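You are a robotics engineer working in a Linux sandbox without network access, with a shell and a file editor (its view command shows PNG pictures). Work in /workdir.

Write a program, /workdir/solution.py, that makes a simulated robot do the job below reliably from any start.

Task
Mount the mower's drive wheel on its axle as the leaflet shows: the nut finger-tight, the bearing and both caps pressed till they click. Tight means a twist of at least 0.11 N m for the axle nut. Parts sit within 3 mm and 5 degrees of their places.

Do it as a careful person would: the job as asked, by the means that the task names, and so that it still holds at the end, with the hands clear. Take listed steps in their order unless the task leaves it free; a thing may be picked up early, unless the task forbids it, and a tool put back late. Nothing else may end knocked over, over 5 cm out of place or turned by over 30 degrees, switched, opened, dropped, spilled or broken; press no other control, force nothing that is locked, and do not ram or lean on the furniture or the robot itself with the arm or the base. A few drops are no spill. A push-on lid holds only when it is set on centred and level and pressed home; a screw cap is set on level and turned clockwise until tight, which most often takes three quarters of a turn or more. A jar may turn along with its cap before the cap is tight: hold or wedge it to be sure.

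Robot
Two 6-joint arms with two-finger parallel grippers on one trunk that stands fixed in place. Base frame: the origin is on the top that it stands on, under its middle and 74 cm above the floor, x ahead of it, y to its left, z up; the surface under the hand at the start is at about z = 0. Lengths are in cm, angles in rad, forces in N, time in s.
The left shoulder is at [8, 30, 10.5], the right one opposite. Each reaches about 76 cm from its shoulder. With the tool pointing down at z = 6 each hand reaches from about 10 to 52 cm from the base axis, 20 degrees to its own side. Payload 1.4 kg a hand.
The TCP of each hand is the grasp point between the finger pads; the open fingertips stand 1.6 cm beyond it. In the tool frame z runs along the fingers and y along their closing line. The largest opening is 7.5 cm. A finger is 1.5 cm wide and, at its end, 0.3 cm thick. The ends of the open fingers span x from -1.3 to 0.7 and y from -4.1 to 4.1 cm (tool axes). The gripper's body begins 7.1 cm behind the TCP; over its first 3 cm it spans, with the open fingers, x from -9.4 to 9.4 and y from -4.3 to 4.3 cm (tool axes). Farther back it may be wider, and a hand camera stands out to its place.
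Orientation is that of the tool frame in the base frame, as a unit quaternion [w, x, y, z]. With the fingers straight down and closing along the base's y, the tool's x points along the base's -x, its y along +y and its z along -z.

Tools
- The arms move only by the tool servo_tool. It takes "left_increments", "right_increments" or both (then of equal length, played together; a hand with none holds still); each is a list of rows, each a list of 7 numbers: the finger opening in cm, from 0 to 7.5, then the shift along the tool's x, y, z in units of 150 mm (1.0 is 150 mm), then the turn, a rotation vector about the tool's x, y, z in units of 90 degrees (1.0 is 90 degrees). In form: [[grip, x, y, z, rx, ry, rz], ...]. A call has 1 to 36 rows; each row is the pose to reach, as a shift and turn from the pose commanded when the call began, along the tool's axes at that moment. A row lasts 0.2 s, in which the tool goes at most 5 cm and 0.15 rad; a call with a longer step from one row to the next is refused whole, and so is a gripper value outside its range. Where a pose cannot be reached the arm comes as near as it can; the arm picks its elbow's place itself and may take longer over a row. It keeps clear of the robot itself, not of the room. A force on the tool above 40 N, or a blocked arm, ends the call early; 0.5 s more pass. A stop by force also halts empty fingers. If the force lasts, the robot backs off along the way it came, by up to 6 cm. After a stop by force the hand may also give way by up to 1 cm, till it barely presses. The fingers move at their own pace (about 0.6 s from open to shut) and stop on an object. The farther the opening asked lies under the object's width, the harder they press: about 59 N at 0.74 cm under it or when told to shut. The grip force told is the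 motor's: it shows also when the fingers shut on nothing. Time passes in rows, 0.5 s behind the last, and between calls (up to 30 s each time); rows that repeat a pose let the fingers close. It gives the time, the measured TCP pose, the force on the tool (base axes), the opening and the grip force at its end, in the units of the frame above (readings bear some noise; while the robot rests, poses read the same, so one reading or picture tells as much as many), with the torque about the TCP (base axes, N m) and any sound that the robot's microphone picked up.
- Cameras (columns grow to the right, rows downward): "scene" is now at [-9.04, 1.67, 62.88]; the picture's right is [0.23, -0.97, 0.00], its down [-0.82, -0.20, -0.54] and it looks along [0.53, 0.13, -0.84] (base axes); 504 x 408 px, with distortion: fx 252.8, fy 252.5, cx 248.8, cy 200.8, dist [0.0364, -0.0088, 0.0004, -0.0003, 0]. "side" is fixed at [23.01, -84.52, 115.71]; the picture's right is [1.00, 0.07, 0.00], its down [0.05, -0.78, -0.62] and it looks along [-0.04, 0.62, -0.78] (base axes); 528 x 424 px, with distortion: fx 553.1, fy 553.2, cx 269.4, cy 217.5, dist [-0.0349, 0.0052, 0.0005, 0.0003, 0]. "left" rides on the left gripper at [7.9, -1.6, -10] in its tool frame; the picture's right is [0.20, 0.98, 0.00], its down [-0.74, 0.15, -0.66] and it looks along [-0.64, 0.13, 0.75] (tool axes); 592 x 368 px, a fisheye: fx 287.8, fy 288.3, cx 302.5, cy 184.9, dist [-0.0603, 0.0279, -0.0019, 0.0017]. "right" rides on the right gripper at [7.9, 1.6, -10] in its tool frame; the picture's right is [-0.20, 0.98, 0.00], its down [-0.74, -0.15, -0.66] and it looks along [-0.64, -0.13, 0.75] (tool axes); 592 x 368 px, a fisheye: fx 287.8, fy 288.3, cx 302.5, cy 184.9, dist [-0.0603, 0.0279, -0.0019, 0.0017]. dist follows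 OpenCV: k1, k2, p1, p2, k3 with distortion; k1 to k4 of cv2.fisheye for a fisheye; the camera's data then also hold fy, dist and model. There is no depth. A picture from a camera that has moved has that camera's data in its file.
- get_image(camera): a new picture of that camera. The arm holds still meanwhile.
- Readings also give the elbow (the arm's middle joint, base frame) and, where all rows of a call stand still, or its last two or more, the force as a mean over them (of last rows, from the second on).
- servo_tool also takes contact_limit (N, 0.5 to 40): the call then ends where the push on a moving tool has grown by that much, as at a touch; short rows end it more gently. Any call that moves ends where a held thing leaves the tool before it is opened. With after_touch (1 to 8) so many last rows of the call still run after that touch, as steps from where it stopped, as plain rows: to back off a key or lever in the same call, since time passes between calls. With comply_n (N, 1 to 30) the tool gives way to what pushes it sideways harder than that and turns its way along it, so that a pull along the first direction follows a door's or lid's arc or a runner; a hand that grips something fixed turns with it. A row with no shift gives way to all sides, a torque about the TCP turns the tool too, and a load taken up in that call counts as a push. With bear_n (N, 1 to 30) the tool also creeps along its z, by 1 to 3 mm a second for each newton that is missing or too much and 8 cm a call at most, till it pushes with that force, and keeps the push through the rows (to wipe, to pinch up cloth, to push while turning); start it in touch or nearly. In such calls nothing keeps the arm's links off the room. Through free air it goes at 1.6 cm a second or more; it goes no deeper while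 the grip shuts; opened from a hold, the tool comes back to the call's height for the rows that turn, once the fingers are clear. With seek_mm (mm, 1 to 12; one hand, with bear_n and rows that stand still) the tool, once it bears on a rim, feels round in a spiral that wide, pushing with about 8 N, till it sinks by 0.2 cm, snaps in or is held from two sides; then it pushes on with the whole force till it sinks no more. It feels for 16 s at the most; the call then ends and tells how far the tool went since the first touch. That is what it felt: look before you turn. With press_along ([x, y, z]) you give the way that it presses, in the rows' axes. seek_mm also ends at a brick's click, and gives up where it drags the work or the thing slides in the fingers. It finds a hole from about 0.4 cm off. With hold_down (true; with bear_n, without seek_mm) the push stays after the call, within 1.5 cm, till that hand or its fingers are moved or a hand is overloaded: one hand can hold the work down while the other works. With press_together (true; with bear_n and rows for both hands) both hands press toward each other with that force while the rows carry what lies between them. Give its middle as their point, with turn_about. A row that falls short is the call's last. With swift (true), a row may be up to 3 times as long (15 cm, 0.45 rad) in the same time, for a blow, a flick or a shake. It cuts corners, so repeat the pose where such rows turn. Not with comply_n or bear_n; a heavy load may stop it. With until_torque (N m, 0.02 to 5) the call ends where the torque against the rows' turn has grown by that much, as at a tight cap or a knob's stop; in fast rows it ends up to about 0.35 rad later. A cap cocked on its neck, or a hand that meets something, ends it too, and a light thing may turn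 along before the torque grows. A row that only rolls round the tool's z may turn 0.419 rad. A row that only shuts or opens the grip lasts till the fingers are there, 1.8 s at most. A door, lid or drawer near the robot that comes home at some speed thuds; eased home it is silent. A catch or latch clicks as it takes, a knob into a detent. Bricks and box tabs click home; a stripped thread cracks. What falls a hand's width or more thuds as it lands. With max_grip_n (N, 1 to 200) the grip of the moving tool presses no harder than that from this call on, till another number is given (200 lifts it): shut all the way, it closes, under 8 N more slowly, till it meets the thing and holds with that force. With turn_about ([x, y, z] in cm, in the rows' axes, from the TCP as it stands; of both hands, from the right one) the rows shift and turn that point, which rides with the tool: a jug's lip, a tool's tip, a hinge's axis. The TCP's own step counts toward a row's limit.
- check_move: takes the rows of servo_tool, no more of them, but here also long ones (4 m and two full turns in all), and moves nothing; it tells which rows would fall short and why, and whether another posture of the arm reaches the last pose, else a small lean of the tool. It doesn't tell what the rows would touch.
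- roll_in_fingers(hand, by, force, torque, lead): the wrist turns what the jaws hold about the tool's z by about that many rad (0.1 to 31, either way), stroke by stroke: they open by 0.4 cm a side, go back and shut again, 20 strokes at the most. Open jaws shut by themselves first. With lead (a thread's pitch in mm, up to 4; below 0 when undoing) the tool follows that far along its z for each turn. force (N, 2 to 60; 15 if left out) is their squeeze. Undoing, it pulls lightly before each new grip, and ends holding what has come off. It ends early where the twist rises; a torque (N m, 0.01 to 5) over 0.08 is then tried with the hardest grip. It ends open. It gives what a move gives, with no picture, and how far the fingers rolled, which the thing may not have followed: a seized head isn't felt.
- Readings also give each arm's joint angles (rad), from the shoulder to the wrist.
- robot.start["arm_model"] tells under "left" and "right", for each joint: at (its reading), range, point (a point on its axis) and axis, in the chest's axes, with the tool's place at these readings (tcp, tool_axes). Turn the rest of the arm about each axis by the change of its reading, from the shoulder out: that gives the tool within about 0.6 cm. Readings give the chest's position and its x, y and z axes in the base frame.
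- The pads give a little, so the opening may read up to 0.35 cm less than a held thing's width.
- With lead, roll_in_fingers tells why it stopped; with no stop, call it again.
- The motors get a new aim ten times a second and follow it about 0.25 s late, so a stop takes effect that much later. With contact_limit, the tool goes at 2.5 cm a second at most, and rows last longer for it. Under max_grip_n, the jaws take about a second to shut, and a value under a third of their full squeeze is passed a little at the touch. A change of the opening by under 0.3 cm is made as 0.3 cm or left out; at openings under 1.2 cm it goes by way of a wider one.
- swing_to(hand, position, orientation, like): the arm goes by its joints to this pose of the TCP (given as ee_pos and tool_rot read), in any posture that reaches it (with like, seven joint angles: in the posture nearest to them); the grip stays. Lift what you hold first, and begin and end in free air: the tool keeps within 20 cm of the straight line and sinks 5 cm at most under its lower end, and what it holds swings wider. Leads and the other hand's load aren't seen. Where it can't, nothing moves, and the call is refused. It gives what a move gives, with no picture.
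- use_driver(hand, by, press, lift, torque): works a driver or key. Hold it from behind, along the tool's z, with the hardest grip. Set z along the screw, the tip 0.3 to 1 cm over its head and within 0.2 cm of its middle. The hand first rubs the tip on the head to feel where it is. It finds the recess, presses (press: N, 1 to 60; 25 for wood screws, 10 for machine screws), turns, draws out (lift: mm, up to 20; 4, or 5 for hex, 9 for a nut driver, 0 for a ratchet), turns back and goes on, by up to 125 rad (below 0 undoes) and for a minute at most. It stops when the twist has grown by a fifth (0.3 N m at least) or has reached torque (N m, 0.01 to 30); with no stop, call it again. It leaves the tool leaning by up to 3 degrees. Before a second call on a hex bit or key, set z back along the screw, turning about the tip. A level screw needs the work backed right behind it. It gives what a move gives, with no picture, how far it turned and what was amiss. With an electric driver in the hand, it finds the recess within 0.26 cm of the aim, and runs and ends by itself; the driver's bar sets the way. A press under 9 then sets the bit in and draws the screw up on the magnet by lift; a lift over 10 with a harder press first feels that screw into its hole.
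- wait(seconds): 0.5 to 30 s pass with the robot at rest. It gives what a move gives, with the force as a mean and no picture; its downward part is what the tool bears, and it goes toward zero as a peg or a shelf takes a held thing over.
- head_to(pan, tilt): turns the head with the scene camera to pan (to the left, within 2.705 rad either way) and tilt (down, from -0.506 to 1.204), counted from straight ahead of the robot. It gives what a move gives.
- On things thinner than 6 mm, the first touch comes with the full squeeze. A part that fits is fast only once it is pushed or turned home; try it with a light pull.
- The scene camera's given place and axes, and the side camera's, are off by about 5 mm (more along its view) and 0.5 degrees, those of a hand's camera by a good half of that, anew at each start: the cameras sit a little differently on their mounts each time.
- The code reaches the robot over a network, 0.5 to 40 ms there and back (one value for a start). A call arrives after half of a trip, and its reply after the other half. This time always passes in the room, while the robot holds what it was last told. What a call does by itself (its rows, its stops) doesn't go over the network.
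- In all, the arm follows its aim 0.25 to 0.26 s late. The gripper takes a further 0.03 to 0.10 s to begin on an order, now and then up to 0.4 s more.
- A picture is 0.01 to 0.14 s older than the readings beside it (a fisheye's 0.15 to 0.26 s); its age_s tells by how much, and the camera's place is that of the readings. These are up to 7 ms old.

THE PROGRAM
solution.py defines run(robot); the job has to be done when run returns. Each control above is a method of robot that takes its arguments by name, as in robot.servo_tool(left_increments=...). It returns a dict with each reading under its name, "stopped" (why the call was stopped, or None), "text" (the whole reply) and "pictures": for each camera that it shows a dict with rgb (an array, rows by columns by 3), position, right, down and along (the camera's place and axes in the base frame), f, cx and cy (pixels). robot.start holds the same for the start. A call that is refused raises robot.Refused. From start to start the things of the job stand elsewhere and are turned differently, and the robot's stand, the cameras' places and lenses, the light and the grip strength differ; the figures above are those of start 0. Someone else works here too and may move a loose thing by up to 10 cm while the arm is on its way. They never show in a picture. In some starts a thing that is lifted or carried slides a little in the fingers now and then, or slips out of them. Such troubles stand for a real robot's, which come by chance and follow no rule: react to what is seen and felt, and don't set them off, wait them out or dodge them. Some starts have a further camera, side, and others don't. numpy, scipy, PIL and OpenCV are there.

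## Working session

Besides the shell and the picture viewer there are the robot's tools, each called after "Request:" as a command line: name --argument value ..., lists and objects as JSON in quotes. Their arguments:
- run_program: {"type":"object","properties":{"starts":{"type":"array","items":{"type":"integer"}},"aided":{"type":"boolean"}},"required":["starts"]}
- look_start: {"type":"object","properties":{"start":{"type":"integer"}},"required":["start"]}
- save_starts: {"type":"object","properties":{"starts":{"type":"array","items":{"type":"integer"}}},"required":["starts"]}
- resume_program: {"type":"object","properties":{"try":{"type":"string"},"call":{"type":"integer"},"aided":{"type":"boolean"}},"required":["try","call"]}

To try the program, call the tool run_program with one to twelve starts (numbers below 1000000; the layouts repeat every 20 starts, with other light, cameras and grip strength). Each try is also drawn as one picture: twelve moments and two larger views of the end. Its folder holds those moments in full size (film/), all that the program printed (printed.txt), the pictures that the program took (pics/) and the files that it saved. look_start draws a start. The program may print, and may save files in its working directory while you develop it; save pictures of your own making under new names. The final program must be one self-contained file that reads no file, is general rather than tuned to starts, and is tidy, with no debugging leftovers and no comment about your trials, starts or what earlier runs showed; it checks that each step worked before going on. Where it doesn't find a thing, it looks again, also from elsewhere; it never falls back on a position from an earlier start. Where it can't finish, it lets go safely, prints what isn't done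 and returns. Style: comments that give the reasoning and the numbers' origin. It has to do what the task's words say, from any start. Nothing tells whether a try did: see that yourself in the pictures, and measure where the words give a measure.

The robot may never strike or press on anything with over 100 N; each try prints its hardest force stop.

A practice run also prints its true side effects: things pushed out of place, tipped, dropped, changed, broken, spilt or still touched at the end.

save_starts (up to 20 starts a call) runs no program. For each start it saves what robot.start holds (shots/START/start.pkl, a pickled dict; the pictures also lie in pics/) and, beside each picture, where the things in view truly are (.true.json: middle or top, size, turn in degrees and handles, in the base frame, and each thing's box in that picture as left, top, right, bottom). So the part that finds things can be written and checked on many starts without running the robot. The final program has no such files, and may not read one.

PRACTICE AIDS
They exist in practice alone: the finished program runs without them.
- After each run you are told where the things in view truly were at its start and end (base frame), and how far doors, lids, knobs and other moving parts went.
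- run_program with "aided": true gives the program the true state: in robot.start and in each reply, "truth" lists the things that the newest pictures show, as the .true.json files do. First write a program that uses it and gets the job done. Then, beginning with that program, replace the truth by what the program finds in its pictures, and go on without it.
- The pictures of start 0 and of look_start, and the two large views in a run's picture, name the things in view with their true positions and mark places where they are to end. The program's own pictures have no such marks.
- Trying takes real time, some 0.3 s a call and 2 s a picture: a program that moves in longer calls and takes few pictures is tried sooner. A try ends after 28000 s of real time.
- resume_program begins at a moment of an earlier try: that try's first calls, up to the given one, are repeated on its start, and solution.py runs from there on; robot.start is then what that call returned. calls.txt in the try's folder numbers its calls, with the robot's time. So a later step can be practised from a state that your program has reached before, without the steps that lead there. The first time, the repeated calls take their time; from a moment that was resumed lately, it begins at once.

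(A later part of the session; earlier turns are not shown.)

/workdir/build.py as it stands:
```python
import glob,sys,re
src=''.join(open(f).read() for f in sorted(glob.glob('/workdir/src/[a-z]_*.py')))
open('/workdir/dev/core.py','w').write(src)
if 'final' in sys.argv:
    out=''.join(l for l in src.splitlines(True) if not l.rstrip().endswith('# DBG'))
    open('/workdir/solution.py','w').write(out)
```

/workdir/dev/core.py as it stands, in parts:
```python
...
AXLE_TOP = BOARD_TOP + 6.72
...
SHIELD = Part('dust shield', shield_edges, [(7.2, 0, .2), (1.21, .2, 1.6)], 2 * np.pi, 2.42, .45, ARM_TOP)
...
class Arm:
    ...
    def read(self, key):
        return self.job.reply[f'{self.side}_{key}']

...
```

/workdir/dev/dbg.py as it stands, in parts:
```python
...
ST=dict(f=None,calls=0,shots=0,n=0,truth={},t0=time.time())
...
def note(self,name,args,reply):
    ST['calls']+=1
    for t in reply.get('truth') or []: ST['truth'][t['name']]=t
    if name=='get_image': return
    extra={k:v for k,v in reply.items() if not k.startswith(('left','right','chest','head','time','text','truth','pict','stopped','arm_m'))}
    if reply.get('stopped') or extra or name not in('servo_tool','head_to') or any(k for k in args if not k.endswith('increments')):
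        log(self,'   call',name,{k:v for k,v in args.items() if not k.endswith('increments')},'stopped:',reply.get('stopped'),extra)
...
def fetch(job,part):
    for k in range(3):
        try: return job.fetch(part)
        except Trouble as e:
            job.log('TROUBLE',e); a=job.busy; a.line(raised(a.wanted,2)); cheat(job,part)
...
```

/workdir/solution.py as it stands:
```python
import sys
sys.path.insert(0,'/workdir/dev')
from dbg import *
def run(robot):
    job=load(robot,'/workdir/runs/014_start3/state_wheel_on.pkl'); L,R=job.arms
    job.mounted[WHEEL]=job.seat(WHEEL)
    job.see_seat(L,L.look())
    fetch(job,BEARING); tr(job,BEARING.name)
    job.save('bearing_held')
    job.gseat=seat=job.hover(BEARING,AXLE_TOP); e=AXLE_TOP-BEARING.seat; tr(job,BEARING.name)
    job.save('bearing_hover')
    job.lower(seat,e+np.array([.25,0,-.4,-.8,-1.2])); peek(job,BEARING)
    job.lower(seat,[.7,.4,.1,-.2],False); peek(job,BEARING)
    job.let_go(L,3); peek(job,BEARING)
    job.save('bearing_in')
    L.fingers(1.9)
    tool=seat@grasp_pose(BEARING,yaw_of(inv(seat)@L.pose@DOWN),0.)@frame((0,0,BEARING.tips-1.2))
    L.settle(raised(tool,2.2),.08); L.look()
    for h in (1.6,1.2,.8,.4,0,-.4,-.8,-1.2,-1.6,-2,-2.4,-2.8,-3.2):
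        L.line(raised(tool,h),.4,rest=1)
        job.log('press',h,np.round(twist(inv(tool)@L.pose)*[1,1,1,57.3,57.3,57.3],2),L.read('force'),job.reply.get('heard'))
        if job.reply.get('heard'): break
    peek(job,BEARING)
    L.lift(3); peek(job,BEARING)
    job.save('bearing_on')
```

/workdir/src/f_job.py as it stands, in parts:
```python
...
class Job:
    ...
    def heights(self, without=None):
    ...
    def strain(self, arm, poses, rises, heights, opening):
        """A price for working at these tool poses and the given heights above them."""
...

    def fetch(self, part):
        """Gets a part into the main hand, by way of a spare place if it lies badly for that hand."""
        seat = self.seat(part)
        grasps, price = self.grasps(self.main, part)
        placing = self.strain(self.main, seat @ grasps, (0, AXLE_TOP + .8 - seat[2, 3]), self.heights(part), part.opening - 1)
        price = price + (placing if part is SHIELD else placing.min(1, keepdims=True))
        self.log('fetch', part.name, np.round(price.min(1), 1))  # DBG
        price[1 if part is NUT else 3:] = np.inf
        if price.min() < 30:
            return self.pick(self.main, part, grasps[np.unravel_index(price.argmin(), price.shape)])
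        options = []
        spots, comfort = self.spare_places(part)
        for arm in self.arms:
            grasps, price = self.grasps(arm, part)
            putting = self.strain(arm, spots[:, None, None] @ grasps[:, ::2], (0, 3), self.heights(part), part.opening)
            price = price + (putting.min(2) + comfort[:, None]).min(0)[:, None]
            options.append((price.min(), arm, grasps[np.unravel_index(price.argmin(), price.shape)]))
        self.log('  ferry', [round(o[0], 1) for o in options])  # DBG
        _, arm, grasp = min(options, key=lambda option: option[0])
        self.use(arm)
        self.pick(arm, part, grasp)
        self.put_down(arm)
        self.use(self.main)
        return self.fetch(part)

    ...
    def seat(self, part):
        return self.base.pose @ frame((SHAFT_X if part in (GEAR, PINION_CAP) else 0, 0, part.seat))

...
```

```bash
cd /workdir && cat $(ls -d runs/* | tail -1)/log.txt | cut -c1-220
```

```text
[209 272s]   seat moved [ 0.17 -0.09 -0.17  0.05 -0.06 -0.  ]
[209 272s]   fit 1 pic 1 seat: share 0.93 seen 0.84 [31.98 15.87  2.53  0.05 -0.06  0.52]
[209 272s] fetch wheel bearing [ inf  inf  inf  inf 78.9 81.4]
[209 272s]   ferry [np.float64(18.5), np.float64(9.3)]
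[209 272s]   travel left 58 [[31.3, 16.0, 15.5], [11.2, 49.3, 15.0], [11.2, 49.3, 15.0]]
[210 279s]   travel right 44 [[11.2, -49.3, 15.0], [27.0, -22.4, 5.7], [27.0, -22.4, 5.7]]
[212 284s]   fit 2 pic 2 wheel bearing: share 0.95 seen 1.00 [  27.62  -22.36    0.07    0.18   -0.03 -172.02]
[212 284s] calibrate right [0.5 2.8 0.8 2.6 0.7 3.3 0.5 2.7 0.5 1.7 1.3 0.7] dq [ 1.05  0.23 -0.48  0.49  1.6  -2.08  0.04] foot [ 0.82  0.1  -0.34] [-0.38 -0.85] mount [ 0.08 -0.22  0.41] [0.14 0.   0.04] last [ 27.601 
[214 286s]   settled 1 [ 0.05 -0.03  0.08  0.04  0.47  0.06] lag [-1.6  6.   6.8 -6.3  0.9 -2.4]
[215 286s]   fit 3 pic 3 wheel bearing: share 0.91 seen 1.00 [  27.7   -22.45    0.02    0.09   -0.11 -172.22]
[215 286s] calibrate right [2.9 0.8 2.6 0.7 3.3 0.5 2.7 0.5 1.7 1.3 1.7 1.7] dq [ 1.08  0.26 -0.38  0.4   1.63 -2.06  0.05] foot [ 0.82  0.11 -0.3 ] [-0.34 -0.84] mount [ 0.08 -0.22  0.41] [ 0.14 -0.    0.04] last [ 27.6
[216 287s]   settled 0 [ 0.02 -0.07  0.06  0.05  0.44  0.06] lag [-1.6  6.   6.8 -6.3  0.9 -2.4]
[217 289s]   settled 0 [-0.    0.03  0.03  0.06  0.43  0.06] lag [-1.6  6.   6.8 -6.3  0.9 -2.4]
[219 290s]   load moved [-0.05  0.05  0.    0.02 -0.32  0.  ] opening 3.08
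[219 290s]   fit 4 pic 4 held wheel bearing: share 0.89 seen 0.88 [  27.63  -22.46    0.03   -0.62    0.07 -172.24]
[221 292s]   load moved [-0.01 -0.   -0.02  0.05 -0.13  0.01] opening 3.08
[221 292s]   fit 5 pic 5 held wheel bearing: share 0.95 seen 0.88 [  27.27  -22.54    2.48   -2.09   -0.39 -172.12]
[221 292s]   travel right 37 [[27.6, -22.5, 5.1], [12.0, 2.9, 5.1], [12.0, 2.9, 5.1]]
[224 300s]   settled 1 [ 0.08  0.04  0.01  0.12  0.27 -0.32] lag [ 2.5  8.7  4.3 -5.4  3.3 -3.3]
[225 302s]   put down at [11.99  3.09  0.03  0.    0.01 -1.75]
[227 305s]   travel right 86 [[10.8, -3.4, 8.0], [11.2, -49.3, 15.0], [11.2, -49.3, 15.0]]
[229 313s] fetch wheel bearing [71.6 72.5 74.2 76.6 79.4 82.8]
[229 313s]   ferry [np.float64(8.6), np.float64(9.7)]
[229 313s]   travel left 75 [[11.2, 49.3, 15.0], [10.6, 9.5, 12.0], [12.0, 3.1, 5.7]]
[232 322s]   fit 6 pic 6 wheel bearing: share 0.92 seen 1.00 [  12.32    2.63    0.29   -0.12    0.2  -100.32]
[232 322s] calibrate left [3.  0.4 2.3 3.8 3.3 2.9 2.9 2.5 2.2 2.5 2.6 3.8] dq [-1.34  0.14 -0.24 -0.25 -1.89  3.68  0.47] foot [-0.03  0.01 -0.38] [ 0.16 -0.85] mount [ 0.34 -0.14 -0.37] [-0.16  0.13  0.19] last [12.346
[234 325s]   settled 1 [ 0.04  0.08 -0.02  0.08  0.02  0.14] lag [-0.2  7.2  3.2 -2.3  0.8 -4.4]
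[235 325s]   fit 7 pic 7 wheel bearing: share 0.94 seen 1.00 [  12.34    2.61    0.19    0.07    0.35 -100.29]
[235 325s] calibrate left [0.4 2.3 3.9 3.4 3.  3.1 2.7 2.5 2.4 2.5 3.  3. ] dq [-1.36  0.27 -0.31 -0.24 -1.93  3.68  0.41] foot [-0.03  0.01 -0.4 ] [ 0.17 -0.97] mount [ 0.34 -0.14 -0.37] [-0.15  0.13  0.18] last [12.351
[236 326s]   settled 0 [ 0.04  0.07 -0.06  0.15 -0.03  0.16] lag [-0.2  7.2  3.2 -2.3  0.8 -4.4]
[238 329s]   settled 1 [ 0.03  0.02 -0.01  0.12  0.13 -0.1 ] lag [-0.7  6.6  6.7 -3.7 -1.1 -5.7]
[240 330s]   load moved [ 0.05  0.    0.04 -0.24 -0.31 -0.  ] opening 2.97
[240 330s]   fit 8 pic 8 held wheel bearing: share 0.96 seen 0.85 [  12.36    2.51    0.03   -0.44   -0.02 -100.23]
[242 332s]   load moved [-0.03 -0.03  0.05 -0.37  0.37 -0.  ] opening 2.97
[242 332s]   fit 9 pic 9 held wheel bearing: share 0.90 seen 0.85 [  12.34    2.79    2.55    0.08    1.65 -100.11]
[242 332s]   travel left 64 [[12.1, 3.7, 12.0], [26.5, 34.5, 12.0], [33.0, 36.0, 5.1]]
[246 342s]   settled 1 [-0.04  0.03 -0.05 -0.09  0.02  0.09] lag [ 0.2  9.4 -0.8 -0.4  2.4  2.4]
[247 344s]   put down at [33.23 36.01  0.05 -0.   -0.   -0.35]
[249 347s] fetch wheel bearing [71.8 72.6 74.3 76.6 79.4 82.8]
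[249 347s]   ferry [np.float64(8.7), np.float64(inf)]
[249 347s]   travel left 2 [[33.2, 36.0, 5.7]]
[251 351s]   fit 10 pic 10 wheel bearing: share 0.88 seen 1.00 [ 33.16  36.05   0.09   0.05  -0.05 -19.8 ]
[251 351s] calibrate left [2.4 3.9 3.5 3.  3.  2.7 2.5 2.2 2.7 3.  3.  1.3] dq [-1.34  0.34 -0.38 -0.2  -1.89  3.69  0.42] foot [-0.03  0.01 -0.42] [ 0.11 -0.99] mount [ 0.33 -0.14 -0.37] [-0.15  0.13  0.19] last [33.185
[253 354s]   settled 1 [ 0.01  0.03  0.04  0.01  0.3  -0.11] lag [-3.   6.8  0.2  0.9 -4.3 -3. ]
[254 354s]   fit 11 pic 11 wheel bearing: share 0.94 seen 1.00 [ 33.18  36.04   0.04  -0.15  -0.   -19.88]
[254 354s] calibrate left [3.9 3.5 3.  3.  2.7 2.5 2.2 2.8 3.1 3.  1.1 0.8] dq [-1.33  0.35 -0.41 -0.18 -1.88  3.7   0.42] foot [-0.03  0.01 -0.44] [ 0.09 -0.99] mount [ 0.33 -0.14 -0.37] [-0.15  0.13  0.19] last [33.19 
[255 355s]   settled 0 [-0.03 -0.   -0.04  0.04  0.06 -0.11] lag [-3.   6.8  0.2  0.9 -4.3 -3. ]
[257 357s]   settled 1 [ 0.06 -0.01  0.04  0.04  0.06 -0.11] lag [-3.8  7.3  4.3 -3.  -4.7 -2.3]
[259 358s]   load moved [ 0.06  0.    0.02 -0.35 -0.13  0.  ] opening 2.97
[259 358s]   fit 12 pic 12 held wheel bearing: share 0.92 seen 0.87 [ 33.25  35.99  -0.    -0.35  -0.06 -19.75]
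[261 361s]   load moved [-0.02 -0.01  0.02 -0.19  0.35  0.  ] opening 2.97
[261 361s]   fit 13 pic 13 held wheel bearing: share 0.94 seen 0.86 [ 33.09  35.92   2.36  -0.88   1.39 -19.82]
[261 361s]   travel left 0 [[33.0, 36.0, 5.2]]
[264 365s]   settled 1 [ 0.03 -0.01 -0.01 -0.18  0.03 -0.02] lag [ 0.5  8.   1.7 -1.4  2.1 -2.3]
[265 367s]   put down at [33.07 35.94  0.02 -0.   -0.   -0.35]
[267 370s] fetch wheel bearing [71.8 72.6 74.3 76.7 79.4 82.9]
[267 370s]   ferry [np.float64(8.7), np.float64(inf)]
[267 370s]   travel left 1 [[33.1, 35.9, 5.7]]
[269 374s]   fit 14 pic 14 wheel bearing: share 0.95 seen 1.00 [ 33.01  35.9   -0.01   0.03  -0.21 -20.14]
[269 374s] calibrate left [3.5 3.  3.  2.7 2.5 2.2 2.8 3.1 3.  1.1 0.8 0.9] dq [-1.33  0.36 -0.41 -0.17 -1.87  3.7   0.42] foot [-0.03  0.01 -0.44] [ 0.09 -0.99] mount [ 0.33 -0.14 -0.37] [-0.15  0.13  0.19] last [33.004
[271 377s]   settled 1 [ 0.02  0.01 -0.06  0.03  0.17 -0.01] lag [-0.   8.6  1.3  0.5  0.8  1.8]
[272 377s]   fit 15 pic 15 wheel bearing: share 0.97 seen 1.00 [ 33.04  35.88   0.02  -0.11   0.06 -20.15]
[272 377s] calibrate left [3.  3.  2.7 2.5 2.2 2.8 3.1 3.  1.1 0.8 1.  0.8] dq [-1.33  0.36 -0.39 -0.2  -1.87  3.7   0.42] foot [-0.03  0.01 -0.43] [ 0.08 -0.98] mount [ 0.33 -0.14 -0.37] [-0.15  0.13  0.19] last [33.024
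[273 378s]   settled 0 [ 0.   -0.01 -0.06  0.03  0.17 -0.  ] lag [-0.   8.6  1.3  0.5  0.8  1.8]
[274 380s]   settled 0 [-0.01  0.    0.09  0.04  0.05 -0.  ] lag [-0.   8.6  1.3  0.5  0.8  1.8]
[276 381s]   load moved [ 0.05  0.01 -0.   -0.33 -0.08 -0.01] opening 2.97
[276 381s]   fit 16 pic 16 held wheel bearing: share 0.90 seen 0.87 [ 33.1   35.87   0.02  -0.26  -0.05 -20.16]
[278 383s]   load moved [-0.01 -0.01  0.01 -0.32  0.34 -0.  ] opening 2.97
[278 383s]   fit 17 pic 17 held wheel bearing: share 0.89 seen 0.87 [ 32.9   35.8    2.54  -0.93   1.29 -20.19]
[278 383s]   travel left 0 [[32.9, 36.0, 5.2]]
[281 388s]   settled 1 [ 0.04  0.12 -0.01 -0.26 -0.06 -0.07] lag [-0.1  6.5  0.9  1.3  3.4 -0.6]
[282 390s]   put down at [33.08 35.91  0.   -0.   -0.   -0.35]
[284 393s] fetch wheel bearing [71.8 72.6 74.3 76.6 79.4 82.9]
[284 393s]   ferry [np.float64(8.7), np.float64(inf)]
[284 393s]   travel left 1 [[33.1, 35.9, 5.7]]
[286 397s]   fit 18 pic 18 wheel bearing: share 0.96 seen 1.00 [ 33.02  35.91   0.02   0.06  -0.06 -20.08]
[286 397s] calibrate left [3.  2.7 2.4 2.2 2.9 3.1 3.  1.  0.8 1.  0.8 0.6] dq [-1.32  0.37 -0.4  -0.2  -1.86  3.7   0.42] foot [-0.03  0.01 -0.43] [ 0.08 -0.99] mount [ 0.33 -0.14 -0.37] [-0.15  0.13  0.19] last [33.02 
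[288 400s]   settled 1 [ 0.03 -0.    0.09 -0.    0.4   0.16] lag [ 1.8  7.2  5.  -6.6  0.2 -0.5]
[289 400s]   fit 19 pic 19 wheel bearing: share 0.94 seen 1.00 [ 33.07  35.89   0.04  -0.16  -0.01 -20.12]
[289 400s] calibrate left [2.7 2.4 2.1 2.9 3.1 3.  0.9 0.7 1.  0.8 0.9 1.2] dq [-1.32  0.37 -0.37 -0.23 -1.86  3.71  0.42] foot [-0.04  0.01 -0.42] [ 0.07 -0.98] mount [ 0.33 -0.14 -0.37] [-0.15  0.13  0.19] last [33.047
[290 401s]   settled 0 [ 0.03  0.01  0.04 -0.01  0.51  0.16] lag [ 1.8  7.2  5.  -6.6  0.2 -0.5]
[293 404s]   settled 2 [-0.01  0.05 -0.1   0.05 -0.07 -0.06] lag [ 1.2  7.4  1.6  5.7  0.4 -2.3]
[295 406s]   load moved [-0.02 -0.09  0.02 -0.09  0.47 -0.  ] opening 2.97
[295 406s]   fit 20 pic 20 held wheel bearing: share 0.91 seen 0.86 [ 32.99  35.82  -0.    -0.03   0.45 -20.18]
[297 408s]   load moved [-0.03 -0.02  0.02 -0.3   0.69  0.  ] opening 2.97
[297 408s]   fit 21 pic 21 held wheel bearing: share 0.91 seen 0.86 [ 32.79  35.79   2.46  -0.6    2.12 -20.19]
[297 408s]   travel left 0 [[33.0, 36.0, 5.0]]
[300 412s]   settled 1 [-0.13 -0.06 -0.07  0.11  0.08 -0.02] lag [-2.3  3.7  5.  -2.7 -2.4 -2. ]
[301 414s]   put down at [32.94 36.04  0.    0.01 -0.01 -0.35]
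[303 418s] fetch wheel bearing [71.8 72.6 74.3 76.7 79.4 82.9]
[303 418s]   ferry [np.float64(8.7), np.float64(inf)]
[303 418s]   travel left 1 [[32.9, 36.0, 5.7]]
[305 421s]   fit 22 pic 22 wheel bearing: share 0.94 seen 1.00 [ 32.87  35.89   0.06   0.02  -0.04 -20.03]
[305 421s] calibrate left [2.4 2.1 3.  3.1 3.  0.8 0.7 1.  0.8 0.9 1.1 1.4] dq [-1.32  0.38 -0.37 -0.23 -1.85  3.71  0.42] foot [-0.04  0.01 -0.42] [ 0.06 -0.99] mount [ 0.33 -0.14 -0.37] [-0.15  0.13  0.19] last [32.886
[307 424s]   settled 1 [-0.01 -0.05 -0.01 -0.21  0.14 -0.01] lag [ 2.1  7.7  3.6 -2.9  2.3  0.7]
[308 424s]   fit 23 pic 23 wheel bearing: share 0.96 seen 1.00 [ 32.92  35.9    0.04  -0.13   0.07 -20.06]
[308 424s] calibrate left [2.1 3.  3.1 3.  0.8 0.7 1.1 0.8 0.9 1.1 1.4 1.1] dq [-1.31  0.38 -0.36 -0.25 -1.84  3.72  0.42] foot [-0.04  0.01 -0.42] [ 0.05 -0.98] mount [ 0.33 -0.14 -0.37] [-0.16  0.13  0.19] last [32.907
[309 425s]   settled 0 [-0.04 -0.04 -0.02 -0.2   0.14 -0.  ] lag [ 2.1  7.7  3.6 -2.9  2.3  0.7]
[310 426s]   settled 0 [ 0.02 -0.03 -0.08 -0.22  0.25 -0.01] lag [ 2.1  7.7  3.6 -2.9  2.3  0.7]
[312 428s]   load moved [ 0.03  0.04  0.01 -0.18  0.38  0.  ] opening 3.01
[312 428s]   fit 24 pic 24 held wheel bearing: share 0.91 seen 0.86 [ 32.96  35.91   0.01  -0.08   0.48 -20.06]
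[314 430s]   load moved [ 0.    0.   -0.01 -0.13  0.2   0.  ] opening 3.01
[314 430s]   fit 25 pic 25 held wheel bearing: share 0.89 seen 0.86 [ 32.79  35.86   2.53  -0.57   1.69 -20.09]
[314 430s]   travel left 0 [[32.9, 36.0, 5.0]]
[317 434s]   settled 1 [-0.06  0.02 -0.03 -0.08  0.27  0.04] lag [-2.6  4.1  6.  -4.4 -1.7 -1.5]
[318 436s]   put down at [33.02 35.99  0.01  0.   -0.01 -0.35]
[320 440s] fetch wheel bearing [71.8 72.6 74.3 76.7 79.4 82.9]
[320 440s]   ferry [np.float64(8.7), np.float64(inf)]
[320 440s]   travel left 2 [[33.0, 36.0, 5.7]]
[322 444s]   fit 26 pic 26 wheel bearing: share 0.93 seen 1.00 [ 32.96  35.85  -0.02   0.01  -0.21 -19.97]
[322 444s] calibrate left [3.  3.1 3.  0.8 0.7 1.  0.8 0.9 1.1 1.4 1.1 0.9] dq [-1.31  0.38 -0.36 -0.25 -1.84  3.72  0.42] foot [-0.04  0.01 -0.41] [ 0.05 -0.98] mount [ 0.33 -0.14 -0.37] [-0.15  0.13  0.19] last [32.954
[324 446s]   settled 1 [ 0.07  0.01  0.03  0.02  0.15 -0.17] lag [ 2.6  3.6  6.8 -2.2  3.8  3.5]
[325 446s]   fit 27 pic 27 wheel bearing: share 0.94 seen 1.00 [ 32.98  35.87   0.02  -0.07  -0.04 -20.03]
[325 446s] calibrate left [3.1 3.  0.8 0.7 1.1 0.8 0.8 1.1 1.4 1.  1.  0.8] dq [-1.31  0.38 -0.34 -0.27 -1.84  3.72  0.42] foot [-0.04  0.01 -0.41] [ 0.05 -0.98] mount [ 0.33 -0.14 -0.37] [-0.16  0.14  0.19] last [32.967
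[326 447s]   settled 0 [ 0.05  0.03  0.02  0.03  0.15 -0.17] lag [ 2.6  3.6  6.8 -2.2  3.8  3.5]
[327 449s]   settled 0 [-0.03  0.04  0.07  0.03  0.15 -0.17] lag [ 2.6  3.6  6.8 -2.2  3.8  3.5]
[329 450s]   load moved [ 0.08 -0.02  0.02 -0.28 -0.19  0.  ] opening 2.97
[329 450s]   fit 28 pic 28 held wheel bearing: share 0.88 seen 0.86 [ 33.02  35.79   0.03  -0.33  -0.06 -19.92]
[331 452s]   load moved [-0.01 -0.01 -0.   -0.43  0.2  -0.  ] opening 2.97
[331 452s]   fit 29 pic 29 held wheel bearing: share 0.91 seen 0.86 [ 32.8   35.8    2.47  -1.12   1.15 -19.86]
[331 452s]   travel left 0 [[32.9, 36.0, 5.1]]
[334 457s]   settled 1 [ 0.09  0.03  0.01 -0.1   0.28  0.12] lag [ 0.6  4.1  3.7 -1.3  5.2 -0.9]
[335 459s]   put down at [33.08 35.95  0.   -0.   -0.01 -0.35]
[337 462s] fetch wheel bearing [71.8 72.6 74.3 76.6 79.4 82.9]
[337 462s]   ferry [np.float64(8.7), np.float64(inf)]
[337 462s]   travel left 1 [[33.1, 35.9, 5.7]]
[339 466s]   fit 30 pic 30 wheel bearing: share 0.95 seen 1.00 [ 32.98  35.95   0.     0.09  -0.08 -19.89]
[339 466s] calibrate left [3.  0.8 0.7 1.1 0.8 0.8 1.1 1.4 1.  1.  0.8 0.8] dq [-1.31  0.39 -0.34 -0.27 -1.84  3.72  0.42] foot [-0.04  0.01 -0.41] [ 0.05 -0.98] mount [ 0.33 -0.14 -0.37] [-0.15  0.14  0.19] last [32.972
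[341 469s]   settled 1 [-0.02 -0.02  0.    0.03  0.04  0.1 ] lag [-2.  10.3 -1.3  1.5 -2.3 -1.6]
[342 469s]   fit 31 pic 31 wheel bearing: share 0.95 seen 1.00 [ 32.99  36.01   0.01  -0.12  -0.06 -19.91]
[342 469s] calibrate left [0.7 0.7 1.1 0.8 0.8 1.1 1.4 1.  1.  0.8 1.2 1. ] dq [-1.3   0.39 -0.32 -0.29 -1.83  3.73  0.42] foot [-0.04  0.01 -0.4 ] [ 0.05 -0.98] mount [ 0.33 -0.14 -0.37] [-0.16  0.14  0.19] last [32.981
[343 470s]   settled 0 [-0.04  0.   -0.1   0.06 -0.19  0.1 ] lag [-2.  10.3 -1.3  1.5 -2.3 -1.6]
[346 474s]   settled 2 [-0.03  0.02 -0.09  0.08 -0.31  0.1 ] lag [-2.9  3.1  7.2 -0.6 -3.5 -5.2]
[348 475s]   load moved [ 0.04 -0.01 -0.   -0.06  0.33  0.  ] opening 3.01
[348 475s]   fit 32 pic 32 held wheel bearing: share 0.93 seen 0.87 [ 33.01  35.9    0.02  -0.     0.35 -19.91]
[350 477s]   load moved [-0.01 -0.01  0.   -0.29  0.36  0.  ] opening 3.01
[350 477s]   fit 33 pic 33 held wheel bearing: share 0.96 seen 0.86 [ 32.74  35.9    2.38  -0.53   1.52 -19.9 ]
[350 477s]   travel left 0 [[32.8, 36.0, 5.0]]
[353 482s]   settled 1 [-0.13  0.03 -0.11  0.06  0.16  0.12] lag [-1.8  3.9  6.1 -2.9 -1.6 -3.4]
[354 483s]   put down at [33.   36.    0.03  0.01 -0.01 -0.35]
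[356 487s] fetch wheel bearing [71.8 72.6 74.3 76.7 79.4 82.9]
[356 487s]   ferry [np.float64(8.7), np.float64(inf)]
[356 487s]   travel left 2 [[33.0, 36.0, 5.7]]
[358 491s]   fit 34 pic 34 wheel bearing: share 0.95 seen 1.00 [ 32.95  35.93   0.01   0.05  -0.12 -19.89]
[358 491s] calibrate left [0.7 1.1 0.8 0.8 1.1 1.4 1.  1.  0.8 1.2 1.  0.5] dq [-1.3   0.39 -0.32 -0.29 -1.83  3.73  0.42] foot [-0.04  0.01 -0.4 ] [ 0.04 -0.98] mount [ 0.33 -0.14 -0.37] [-0.15  0.14  0.19] last [32.945
[360 494s]   settled 1 [ 0.02  0.06  0.05 -0.21  0.24 -0.14] lag [ 1.7  9.  -0.3  1.2  2.4  2.2]
[361 494s]   fit 35 pic 35 wheel bearing: share 0.94 seen 1.00 [ 32.97  35.88   0.01  -0.24  -0.1  -19.94]
[361 494s] calibrate left [1.1 0.8 0.8 1.1 1.4 1.  1.  0.7 1.2 1.  0.9 1.4] dq [-1.3   0.38 -0.32 -0.3  -1.83  3.73  0.42] foot [-0.04  0.01 -0.39] [ 0.05 -0.97] mount [ 0.33 -0.14 -0.37] [-0.15  0.14  0.19] last [32.958
[362 495s]   settled 0 [ 0.    0.04  0.05 -0.21  0.24 -0.14] lag [ 1.7  9.  -0.3  1.2  2.4  2.2]
< truncated lines 150-9895 >
...ld wheel bearing: share 0.94 seen 0.85 [ 32.98  36.21   2.61  -2.94  -0.16 -21.37]
[13622 26228s]   travel left 1 [[33.0, 36.0, 5.0]]
[13627 26235s]   settled 3 [ 0.09  0.01 -0.03  0.05  0.12 -0.46] lag [ 36.2  25.1 -22.6  10.6  60.   60. ]
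[13628 26237s]   put down at [33.29 35.87 -0.    0.   -0.01 -0.36]
[13630 26240s] fetch wheel bearing [71.8 72.6 74.3 76.6 79.3 82.7]
[13630 26240s]   ferry [np.float64(8.8), np.float64(inf)]
[13630 26240s]   travel left 1 [[33.3, 35.9, 5.7]]
[13632 26245s]   fit 2330 pic 2330 wheel bearing: share 0.91 seen 1.00 [ 33.22  35.88  -0.     0.13  -0.02 -20.49]
[13632 26245s] calibrate left [1.  1.4 0.9 0.8 0.6 1.1 1.5 0.8 0.7 0.7 1.  1.2] dq [-1.76 -1.84  2.25 -1.27 -2.36  2.77  1.04] foot [ 0.52  0.11 -0.14] [ 0.47 -0.23] mount [ 0.32 -0.14 -0.29] [-0.19  0.1   0.17] last [33
[13637 26272s]   settled 4 [-0.05  0.04 -0.03 -0.26  0.06 -0.16] lag [ 37.5  28.2 -26.3  12.4  59.8  68.1]
[13638 26272s]   fit 2331 pic 2331 wheel bearing: share 0.91 seen 1.00 [ 33.24  35.88   0.01   0.05  -0.03 -20.52]
[13638 26272s] calibrate left [1.4 0.9 0.8 0.6 1.1 1.5 0.8 0.7 0.7 1.  1.2 0.6] dq [-1.76 -1.84  2.25 -1.27 -2.36  2.77  1.04] foot [ 0.52  0.11 -0.14] [ 0.47 -0.23] mount [ 0.32 -0.14 -0.29] [-0.19  0.1   0.17] last [33
[13639 26293s]   settled 0 [ 0.02  0.06 -0.02 -0.27  0.17 -0.16] lag [ 37.5  28.2 -26.3  12.4  59.8  68.1]
[13643 26297s]   settled 3 [-0.02  0.06 -0.04  0.32 -0.15 -0.03] lag [ 34.4  31.3 -19.6  16.   61.5  62.1]
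[13645 26299s]   load moved [ 0.   -0.05  0.03 -0.48  0.1   0.01] opening 2.97
[13645 26299s]   fit 2332 pic 2332 held wheel bearing: share 0.90 seen 0.85 [ 33.24  35.83   0.01  -0.5    0.17 -20.45]
[13647 26301s]   load moved [-0.01 -0.01 -0.01 -0.45  0.35  0.  ] opening 2.97
[13647 26301s]   fit 2333 pic 2333 held wheel bearing: share 0.93 seen 0.85 [ 32.81  36.06   2.57  -3.46  -0.29 -22.01]
[13647 26301s]   travel left 0 [[33.0, 36.0, 5.1]]
[13653 26308s]   settled 4 [-0.    0.05 -0.01 -0.09  0.03 -0.36] lag [ 35.6  29.7 -25.4  11.2  61.8  64.4]
[13654 26310s]   put down at [33.37 35.95 -0.02  0.   -0.01 -0.36]
[13656 26313s] fetch wheel bearing [71.8 72.6 74.3 76.6 79.3 82.7]
[13656 26313s]   ferry [np.float64(8.8), np.float64(inf)]
[13656 26313s]   travel left 1 [[33.4, 36.0, 5.7]]
[13658 26318s]   fit 2334 pic 2334 wheel bearing: share 0.89 seen 1.00 [ 33.32  35.94  -0.01  -0.05  -0.13 -20.38]
[13658 26318s] calibrate left [0.9 0.8 0.6 1.1 1.5 0.8 0.7 0.7 1.  1.2 0.6 0.7] dq [-1.76 -1.84  2.25 -1.27 -2.36  2.77  1.04] foot [ 0.52  0.11 -0.14] [ 0.47 -0.23] mount [ 0.32 -0.14 -0.29] [-0.19  0.1   0.17] last [33
[13663 26345s]   settled 4 [ 0.06  0.03 -0.   -0.27  0.17 -0.27] lag [ 35.1  28.2 -22.8   6.6  60.9  66.1]
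[13664 26345s]   fit 2335 pic 2335 wheel bearing: share 0.93 seen 1.00 [ 33.32  35.97   0.02  -0.06   0.12 -20.41]
[13664 26345s] calibrate left [0.8 0.6 1.1 1.5 0.8 0.7 0.7 1.  1.2 0.6 0.9 0.8] dq [-1.76 -1.84  2.25 -1.27 -2.36  2.77  1.04] foot [ 0.51  0.11 -0.14] [ 0.47 -0.23] mount [ 0.32 -0.14 -0.29] [-0.19  0.1   0.17] last [33
[13670 26381s]   settled 5 [-0.05 -0.08 -0.04  0.1  -0.14  0.2 ] lag [ 34.6  22.5 -13.   13.5  56.5  67.7]
[13675 26386s]   settled 3 [-0.06  0.02 -0.18  0.11 -0.4   0.1 ] lag [ 31.2  30.6 -28.2  13.4  51.   61. ]
[13677 26387s]   load moved [ 0.12  0.    0.02  0.18  0.3  -0.  ] opening 3.01
[13677 26387s]   fit 2336 pic 2336 held wheel bearing: share 0.91 seen 0.86 [ 33.42  35.91   0.01   0.24   0.29 -20.39]
[13679 26389s]   load moved [-0.01 -0.01  0.01 -0.2   0.17  0.  ] opening 3.01
[13679 26389s]   fit 2337 pic 2337 held wheel bearing: share 0.95 seen 0.86 [ 32.89  36.06   2.65  -2.51  -0.33 -21.91]
[13679 26389s]   travel left 1 [[32.9, 36.0, 4.9]]
[13684 26396s]   settled 3 [-0.    0.01 -0.03 -0.15  0.06 -0.49] lag [ 36.6  26.4 -21.9  10.   57.8  60. ]
[13685 26398s]   put down at [33.33 35.95 -0.01  0.   -0.01 -0.36]
[13687 26401s] fetch wheel bearing [71.8 72.6 74.3 76.6 79.3 82.7]
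[13687 26401s]   ferry [np.float64(8.8), np.float64(inf)]
[13687 26401s]   travel left 2 [[33.3, 36.0, 5.7]]
[13689 26405s]   fit 2338 pic 2338 wheel bearing: share 0.92 seen 1.00 [ 33.28  35.98   0.04  -0.09   0.02 -20.5 ]
[13689 26405s] calibrate left [0.6 1.1 1.5 0.8 0.7 0.7 1.  1.2 0.6 0.9 0.8 0.8] dq [-1.76 -1.84  2.25 -1.27 -2.36  2.77  1.04] foot [ 0.51  0.11 -0.14] [ 0.47 -0.23] mount [ 0.32 -0.14 -0.29] [-0.19  0.1   0.17] last [33
[13694 26441s]   settled 4 [ 0.13 -0.03 -0.02  0.2  -0.02 -0.13] lag [ 36.1  31.2 -29.8  15.4  63.8  69.5]
[13695 26441s]   fit 2339 pic 2339 wheel bearing: share 0.93 seen 1.00 [ 33.29  35.97   0.02  -0.09   0.03 -20.4 ]
[13695 26441s] calibrate left [1.1 1.5 0.8 0.7 0.7 1.  1.2 0.6 0.9 0.8 0.8 0.5] dq [-1.76 -1.84  2.25 -1.27 -2.36  2.77  1.04] foot [ 0.51  0.11 -0.14] [ 0.47 -0.23] mount [ 0.32 -0.14 -0.29] [-0.19  0.1   0.17] last [33
[13703 26471s]   settled 7 [-0.03  0.01 -0.02  0.08  0.09 -0.02] lag [ 33.4  13.  -24.3  14.1  59.8  60.4]
[13706 26474s]   settled 2 [-0.04  0.   -0.03 -0.02 -0.05 -0.25] lag [ 31.7  30.2 -11.4   6.9  59.   58. ]
[13708 26476s]   load moved [-0.01  0.01  0.02 -0.55  0.12  0.  ] opening 2.97
[13708 26476s]   fit 2340 pic 2340 held wheel bearing: share 0.90 seen 0.87 [ 33.3   35.96   0.02  -0.47   0.2  -20.38]
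[13710 26478s]   load moved [-0.01 -0.01  0.01 -0.3   0.14 -0.  ] opening 2.97
[13710 26478s]   fit 2341 pic 2341 held wheel bearing: share 0.94 seen 0.87 [ 32.9   36.08   2.67  -3.55  -0.52 -21.77]
[13710 26478s]   travel left 0 [[32.9, 36.0, 5.1]]
[13716 26485s]   settled 4 [ 0.1   0.04 -0.03 -0.11  0.1  -0.15] lag [ 32.7  27.4 -25.4  11.6  60.5  63.3]
[13717 26487s]   put down at [33.47 36.03  0.02  0.   -0.01 -0.35]
[13719 26490s] fetch wheel bearing [71.8 72.6 74.3 76.6 79.3 82.6]
[13719 26490s]   ferry [np.float64(8.8), np.float64(inf)]
[13719 26490s]   travel left 1 [[33.5, 36.0, 5.7]]
[13721 26495s]   fit 2342 pic 2342 wheel bearing: share 0.93 seen 1.00 [ 33.5   36.    -0.05   0.11  -0.11 -20.17]
[13721 26495s] calibrate left [1.5 0.8 0.7 0.7 1.  1.2 0.6 0.9 0.8 0.8 0.5 1.1] dq [-1.76 -1.84  2.24 -1.27 -2.36  2.77  1.03] foot [ 0.51  0.11 -0.14] [ 0.47 -0.23] mount [ 0.32 -0.14 -0.29] [-0.19  0.1   0.17] last [33
[13726 26530s]   settled 4 [-0.04  0.06 -0.03 -0.04  0.07 -0.23] lag [ 40.7  32.5 -29.4  13.2  63.7  69.9]
[13727 26530s]   fit 2343 pic 2343 wheel bearing: share 0.90 seen 1.00 [ 33.47  35.97   0.05  -0.14   0.02 -20.06]
[13727 26530s] calibrate left [0.8 0.7 0.7 1.  1.2 0.6 0.9 0.8 0.8 0.5 1.1 1.1] dq [-1.76 -1.84  2.24 -1.27 -2.36  2.77  1.04] foot [ 0.51  0.11 -0.14] [ 0.47 -0.22] mount [ 0.32 -0.14 -0.29] [-0.19  0.1   0.17] last [33
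[13728 26554s]   settled 0 [ 0.06  0.08 -0.    0.06  0.19 -0.24] lag [ 40.7  32.5 -29.4  13.2  63.7  69.9]
[13733 26559s]   settled 3 [-0.1   0.03 -0.16  0.23 -0.4   0.01] lag [ 27.   19.7 -15.9  10.1  52.8  57.7]
[13735 26560s]   load moved [ 0.05 -0.06  0.03 -0.25 -0.26 -0.  ] opening 3.01
[13735 26560s]   fit 2344 pic 2344 held wheel bearing: share 0.93 seen 0.86 [ 33.53  35.93   0.01  -0.25  -0.12 -19.71]
[13737 26562s]   load moved [-0.02 -0.02  0.02 -0.24  0.24 -0.  ] opening 3.01
[13737 26562s]   fit 2345 pic 2345 held wheel bearing: share 0.93 seen 0.85 [ 32.93  35.98   2.8   -3.22  -0.7  -21.36]
[13737 26562s]   travel left 1 [[32.9, 36.0, 4.9]]
[13743 26569s]   settled 4 [-0.02  0.06 -0.01 -0.1  -0.05 -0.12] lag [ 36.7  20.  -23.1  18.1  62.2  68.6]
[13744 26571s]   put down at [33.25 35.9   0.21  0.   -0.01 -0.35]
[13746 26575s] fetch wheel bearing [71.8 72.6 74.3 76.6 79.3 82.7]
[13746 26575s]   ferry [np.float64(8.8), np.float64(inf)]
[13746 26575s]   travel left 1 [[33.2, 35.9, 5.7]]
[13748 26579s]   fit 2346 pic 2346 wheel bearing: share 0.91 seen 1.00 [ 33.19  35.92  -0.02   0.06  -0.02 -20.02]
[13748 26579s] calibrate left [0.7 0.7 1.  1.2 0.6 0.9 0.8 0.8 0.5 1.1 1.1 0.4] dq [-1.76 -1.84  2.24 -1.27 -2.36  2.77  1.04] foot [ 0.51  0.11 -0.14] [ 0.47 -0.22] mount [ 0.32 -0.14 -0.29] [-0.19  0.1   0.17] last [33
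[13752 26607s]   settled 3 [-0.05 -0.01 -0.14 -0.25 -0.05 -0.38] lag [ 34.5  27.2 -14.5   5.6  53.3  60. ]
[13753 26607s]   fit 2347 pic 2347 wheel bearing: share 0.92 seen 1.00 [ 33.2   35.98   0.     0.06  -0.07 -20.01]
[13753 26607s] calibrate left [0.7 1.  1.2 0.6 0.9 0.8 0.8 0.5 1.1 1.1 0.8 0.8] dq [-1.76 -1.83  2.24 -1.27 -2.36  2.77  1.03] foot [ 0.51  0.11 -0.14] [ 0.47 -0.23] mount [ 0.32 -0.14 -0.29] [-0.19  0.1   0.17] last [33
[13757 26641s]   settled 3 [ 0.09  0.03  0.05 -0.04  0.07  0.07] lag [ 31.4  23.3 -19.2   9.2  57.2  63.3]
[13760 26644s]   settled 2 [-0.04  0.   -0.06  0.19 -0.04  0.08] lag [ 32.   27.1 -10.8   4.7  60.9  63.6]
[13762 26646s]   load moved [-0.03 -0.04 -0.01 -0.15  0.04  0.  ] opening 2.97
[13762 26646s]   fit 2348 pic 2348 held wheel bearing: share 0.90 seen 0.85 [ 33.17  35.92   0.01  -0.13   0.07 -20.03]
[13764 26648s]   load moved [ 0.01  0.01 -0.02 -0.17  0.17  0.01] opening 2.97
[13764 26648s]   fit 2349 pic 2349 held wheel bearing: share 0.93 seen 0.85 [ 32.77  36.06   2.63  -3.07  -0.51 -21.64]
[13764 26648s]   travel left 0 [[33.0, 36.0, 5.1]]
[13769 26654s]   settled 3 [-0.02  0.04 -0.05 -0.2   0.04 -0.49] lag [ 36.6  33.  -30.1   9.3  58.7  60. ]
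[13770 26656s]   put down at [33.54 35.96  0.01  0.   -0.01 -0.36]
[13772 26660s] fetch wheel bearing [71.8 72.6 74.3 76.6 79.3 82.6]
[13772 26660s]   ferry [np.float64(8.8), np.float64(inf)]
[13772 26660s]   travel left 1 [[33.5, 36.0, 5.7]]
[13774 26664s]   fit 2350 pic 2350 wheel bearing: share 0.89 seen 1.00 [ 33.46  36.    -0.02   0.12  -0.06 -20.51]
[13774 26664s] calibrate left [1.  1.2 0.6 0.9 0.8 0.8 0.5 1.1 1.1 0.8 0.8 0.8] dq [-1.76 -1.83  2.24 -1.27 -2.36  2.77  1.03] foot [ 0.51  0.11 -0.14] [ 0.47 -0.23] mount [ 0.32 -0.14 -0.29] [-0.19  0.1   0.17] last [33
[13778 26692s]   settled 3 [ 0.05  0.06 -0.11 -0.27  0.17 -0.47] lag [ 34.5  28.8 -23.6   7.   57.4  60. ]
[13779 26692s]   fit 2351 pic 2351 wheel bearing: share 0.92 seen 1.00 [ 33.5   35.97   0.01   0.04  -0.14 -20.5 ]
[13779 26692s] calibrate left [1.2 0.6 0.9 0.8 0.8 0.5 1.1 1.1 0.8 0.8 1.  1.1] dq [-1.76 -1.83  2.24 -1.27 -2.36  2.77  1.03] foot [ 0.51  0.11 -0.14] [ 0.47 -0.22] mount [ 0.32 -0.15 -0.29] [-0.19  0.1   0.17] last [33
[13781 26724s]   settled 1 [-0.04  0.02 -0.01 -0.02 -0.16 -0.12] lag [ 33.9  28.6 -26.2  13.7  61.6  66. ]
[13783 26727s]   settled 1 [ 0.02  0.02 -0.07 -0.04  0.05 -0.01] lag [33.3 27.2 -9.   3.3 62.8 65.6]
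[13785 26728s]   load moved [-0.01 -0.01 -0.01  0.04  0.17 -0.  ] opening 2.97
[13785 26728s]   fit 2352 pic 2352 held wheel bearing: share 0.89 seen 0.85 [ 33.48  35.97   0.01   0.09   0.14 -20.47]
[13787 26730s]   load moved [-0.    0.01 -0.02 -0.02  0.57  0.01] opening 2.97
[13787 26730s]   fit 2353 pic 2353 held wheel bearing: share 0.91 seen 0.85 [ 33.22  36.13   2.7   -2.59  -0.06 -22.02]
[13787 26730s]   travel left 1 [[33.0, 36.0, 5.1]]
[13792 26737s]   settled 3 [ 0.09  0.11 -0.   -0.25  0.05 -0.2 ] lag [ 36.5  17.2 -20.1   8.4  57.1  60. ]
[13793 26738s]   put down at [33.39 35.86  0.14 -0.   -0.02 -0.35]
[13795 26742s] fetch wheel bearing [71.8 72.6 74.3 76.6 79.3 82.6]
[13795 26742s]   ferry [np.float64(8.8), np.float64(inf)]
[13795 26742s]   travel left 1 [[33.4, 35.9, 5.7]]
[13797 26746s]   fit 2354 pic 2354 wheel bearing: share 0.95 seen 1.00 [ 33.37  35.86  -0.02  -0.04   0.09 -20.22]
[13797 26746s] calibrate left [0.6 0.9 0.8 0.8 0.5 1.1 1.1 0.8 0.8 1.  1.1 0.6] dq [-1.76 -1.83  2.24 -1.27 -2.37  2.77  1.03] foot [ 0.51  0.11 -0.14] [ 0.47 -0.22] mount [ 0.32 -0.14 -0.29] [-0.19  0.1   0.17] last [33
[13801 26776s]   settled 3 [-0.04  0.01 -0.14 -0.01 -0.28 -0.52] lag [ 36.2  33.  -22.9   8.8  60.   60. ]
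[13802 26776s]   fit 2355 pic 2355 wheel bearing: share 0.93 seen 1.00 [ 33.39  35.86   0.01   0.02   0.07 -20.22]
[13802 26776s] calibrate left [0.9 0.8 0.8 0.5 1.1 1.1 0.8 0.8 1.  1.1 0.7 0.6] dq [-1.76 -1.83  2.24 -1.28 -2.37  2.77  1.03] foot [ 0.51  0.11 -0.14] [ 0.47 -0.22] mount [ 0.32 -0.15 -0.29] [-0.19  0.1   0.17] last [33
[13804 26808s]   settled 1 [ 0.02  0.04 -0.12  0.09 -0.16 -0.18] lag [ 33.9  29.8 -23.4  11.9  60.4  66.6]
[13806 26810s]   settled 1 [0.02 0.01 0.   0.07 0.06 0.05] lag [ 32.8  34.4 -20.   11.1  60.3  68.2]
[13808 26811s]   load moved [ 0.    0.   -0.   -0.08  0.06 -0.  ] opening 2.97
[13808 26811s]   fit 2356 pic 2356 held wheel bearing: share 0.90 seen 0.85 [ 33.38  35.85   0.    -0.07   0.12 -20.16]
[13810 26814s]   load moved [-0.01 -0.   -0.   -0.13  0.5   0.  ] opening 2.97
[13810 26814s]   fit 2357 pic 2357 held wheel bearing: share 0.91 seen 0.86 [ 32.89  36.1    2.71  -2.9   -0.44 -21.99]
[13810 26814s]   travel left 1 [[33.0, 36.0, 5.1]]
[13815 26820s]   settled 3 [-0.06  0.08 -0.07 -0.06  0.01 -0.57] lag [ 39.8  30.4 -20.1   6.8  60.   60. ]
[13816 26822s]   put down at [33.2  35.92 -0.    0.   -0.01 -0.36]
[13818 26826s] fetch wheel bearing [71.8 72.6 74.3 76.6 79.3 82.7]
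[13818 26826s]   ferry [np.float64(8.8), np.float64(inf)]
[13818 26826s]   travel left 1 [[33.2, 35.9, 5.7]]
[13820 26831s]   fit 2358 pic 2358 wheel bearing: share 0.93 seen 1.00 [ 33.15  35.94  -0.02   0.04  -0.   -20.58]
[13820 26831s] calibrate left [0.8 0.8 0.5 1.1 1.1 0.8 0.8 1.  1.1 0.7 0.6 0.6] dq [-1.76 -1.83  2.24 -1.27 -2.37  2.77  1.03] foot [ 0.51  0.11 -0.14] [ 0.47 -0.22] mount [ 0.32 -0.15 -0.29] [-0.19  0.1   0.17] last [33
[13824 26865s]   settled 3 [-0.02  0.1  -0.19 -0.36 -0.06 -0.39] lag [ 35.5  31.9 -24.8   6.2  60.   59.7]
[13825 26865s]   fit 2359 pic 2359 wheel bearing: share 0.95 seen 1.00 [ 33.16  35.89   0.03  -0.06   0.01 -20.57]
[13825 26865s] calibrate left [0.8 0.5 1.1 1.1 0.8 0.8 1.  1.1 0.7 0.6 0.8 0.9] dq [-1.76 -1.84  2.24 -1.27 -2.37  2.76  1.04] foot [ 0.51  0.11 -0.14] [ 0.48 -0.22] mount [ 0.32 -0.15 -0.29] [-0.19  0.1   0.17] last [33
[13827 26897s]   settled 1 [ 0.06  0.02 -0.14 -0.14 -0.04 -0.05] lag [ 33.5  28.8 -25.6  11.   62.1  63.3]
[13829 26899s]   settled 1 [-0.03  0.   -0.1   0.32 -0.14  0.07] lag [ 32.5  32.7 -14.5   6.4  64.1  64.8]
[13831 26900s]   load moved [-0.05  0.04  0.01 -0.19  0.26 -0.  ] opening 2.97
[13831 26900s]   fit 2360 pic 2360 held wheel bearing: share 0.89 seen 0.85 [ 33.14  35.96   0.    -0.13   0.23 -20.49]
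[13833 26903s]   load moved [-0.02 -0.01  0.01 -0.19  0.5  -0.  ] opening 2.97
[13833 26903s]   fit 2361 pic 2361 held wheel bearing: share 0.91 seen 0.85 [ 32.58  36.07   2.61  -2.87   0.   -22.11]
[13833 26903s]   travel left 0 [[33.0, 36.0, 5.0]]
[13839 26910s]   settled 4 [ 0.07  0.06 -0.05 -0.   -0.25 -0.13] lag [ 37.9  35.3 -33.6  16.1  61.7  68.8]
[13840 26912s]   put down at [33.47 35.91  0.05  0.   -0.   -0.35]
[13842 26916s] fetch wheel bearing [71.8 72.6 74.3 76.6 79.3 82.6]
[13842 26916s]   ferry [np.float64(8.8), np.float64(inf)]
[13842 26916s]   travel left 1 [[33.5, 35.9, 5.7]]
[13844 26920s]   fit 2362 pic 2362 wheel bearing: share 0.93 seen 1.00 [ 33.43  35.96  -0.03   0.01  -0.12 -19.91]
```

```bash
cd /workdir && du -sh runs/015_start3 && df -h /workdir | tail -1 && nproc && free -g | head -2
```

```text
2.9G	runs/015_start3
/dev/vda        252G  4.6G   77G   6% /
2
               total        used        free      shared  buff/cache   available
Mem:               3           0           3           0           0           3
```

```bash
cd /workdir && cd runs/015_start3 && head -400 log.txt > l && mv l log.txt && rm -rf pics fits && ls cams | tail -n +40 | sed 's|^|cams/|' | xargs rm && cd ../.. && python3 - <<'EOF'
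import re
p='dev/dbg.py'; s=open(p).read()
s=s.replace("""    ST['calls']+=1
    for t in""","""    ST['calls']+=1
    if time.time()-ST['t0']>ST.get('limit',900): raise SystemExit('real-time guard')
    for t in""")
open(p,'w').write(s)
p='src/f_job.py'; s=open(p).read()
s=s.replace("""    def fetch(self, part):""","""    def fetch(self, part, ferried=False):""")
s=s.replace("""        placing = self.strain(self.main, seat @ grasps, (0, AXLE_TOP + .8 - seat[2, 3]), self.heights(part), part.opening - 1)
        price = price + (placing if part is SHIELD else placing.min(1, keepdims=True))
""","""        placing = self.strain(self.main, seat @ grasps, (0, AXLE_TOP + .8 - seat[2, 3]), self.heights(part), part.opening - 1)
        price = price + (placing if part is SHIELD else placing.min(1, keepdims=True)) - placing.min()
""")
s=s.replace("if price.min() < 30:","if price.min() < 25 or ferried:")
s=s.replace("return self.fetch(part)","return self.fetch(part, True)")
open(p,'w').write(s)
EOF
python3 build.py && grep -n "ferried\|guard" src/f_job.py dev/dbg.py
```

```text
src/f_job.py:185:    def fetch(self, part, ferried=False):
src/f_job.py:193:        if price.min() < 25 or ferried:
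dev/dbg.py:14:    if time.time()-ST['t0']>ST.get('limit',900): raise SystemExit('real-time guard')
```

Request:
resume_program --try "014_start3" --call 208 --aided true

```text
start 3: the program ran to its end; ended at 372 s after 75 calls; force stops 0; side effects: none; picture: runs/016_start3/film.png
truly, at the start (base frame, cm): dust shield middle [35.9, -6.4, 0.8], turned 139.0 degrees; pinion gear middle [20.0, -0.7, 0.7], turned 26.0 degrees; drive wheel middle [37.2, 36.6, 2.2], turned 100.0 degrees; pinion cap middle [25.2, 10.6, 0.5], turned 125.0 degrees; wheel bearing middle [27.0, -22.4, 0.6], turned -172.0 degrees; axle nut middle [26.3, -36.9, 0.6], turned 123.0 degrees; hub cap middle [37.4, -27.9, 1.5], turned 105.0 degrees; carburetor middle [40.7, -49.5, 2.6], turned -102.0 degrees; insulator block middle [30.7, -49.3, 0.7], turned -82.0 degrees; hank of rope middle [69.0, -33.0, 4.4], turned -84.0 degrees; wheel leaflet middle [64.4, 10.0, 13.3], turned -95.0 degrees; carburetor gasket middle [37.0, -60.0, 1.5], turned -90.0 degrees; spacer plate middle [43.5, -60.0, 1.6], turned -90.0 degrees; gasket stand middle [37.0, -60.0, 0.7], turned -90.0 degrees; port gasket middle [30.5, -60.0, 1.5], turned -90.0 degrees; paint can middle [66.0, 64.0, 7.9], turned -70.0 degrees
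truly, at the end (base frame, cm): dust shield middle [31.5, 16.0, 3.1], turned -88.0 degrees; pinion gear middle [36.5, 16.0, 3.3], turned 76.0 degrees; drive wheel middle [31.5, 16.0, 4.9], turned 66.0 degrees; pinion cap middle [36.5, 16.0, 4.5], turned -160.0 degrees; wheel bearing middle [31.5, 16.0, 6.7], turned -59.0 degrees; axle nut middle [26.3, -36.9, 0.6], turned 123.0 degrees; hub cap middle [37.4, -27.9, 1.5], turned 105.0 degrees; insulator block middle [30.7, -49.3, 0.7], turned -82.0 degrees; port gasket middle [30.5, -60.0, 1.5], turned -90.0 degrees; carburetor gasket middle [37.0, -60.0, 1.5], turned -90.0 degrees; gasket stand middle [37.0, -60.0, 0.7], turned -90.0 degrees; wheel leaflet middle [64.4, 10.0, 13.3], turned -95.0 degrees; carburetor middle [40.7, -49.5, 2.6], turned -102.0 degrees; spacer plate middle [43.5, -60.0, 1.6], turned -90.0 degrees
```

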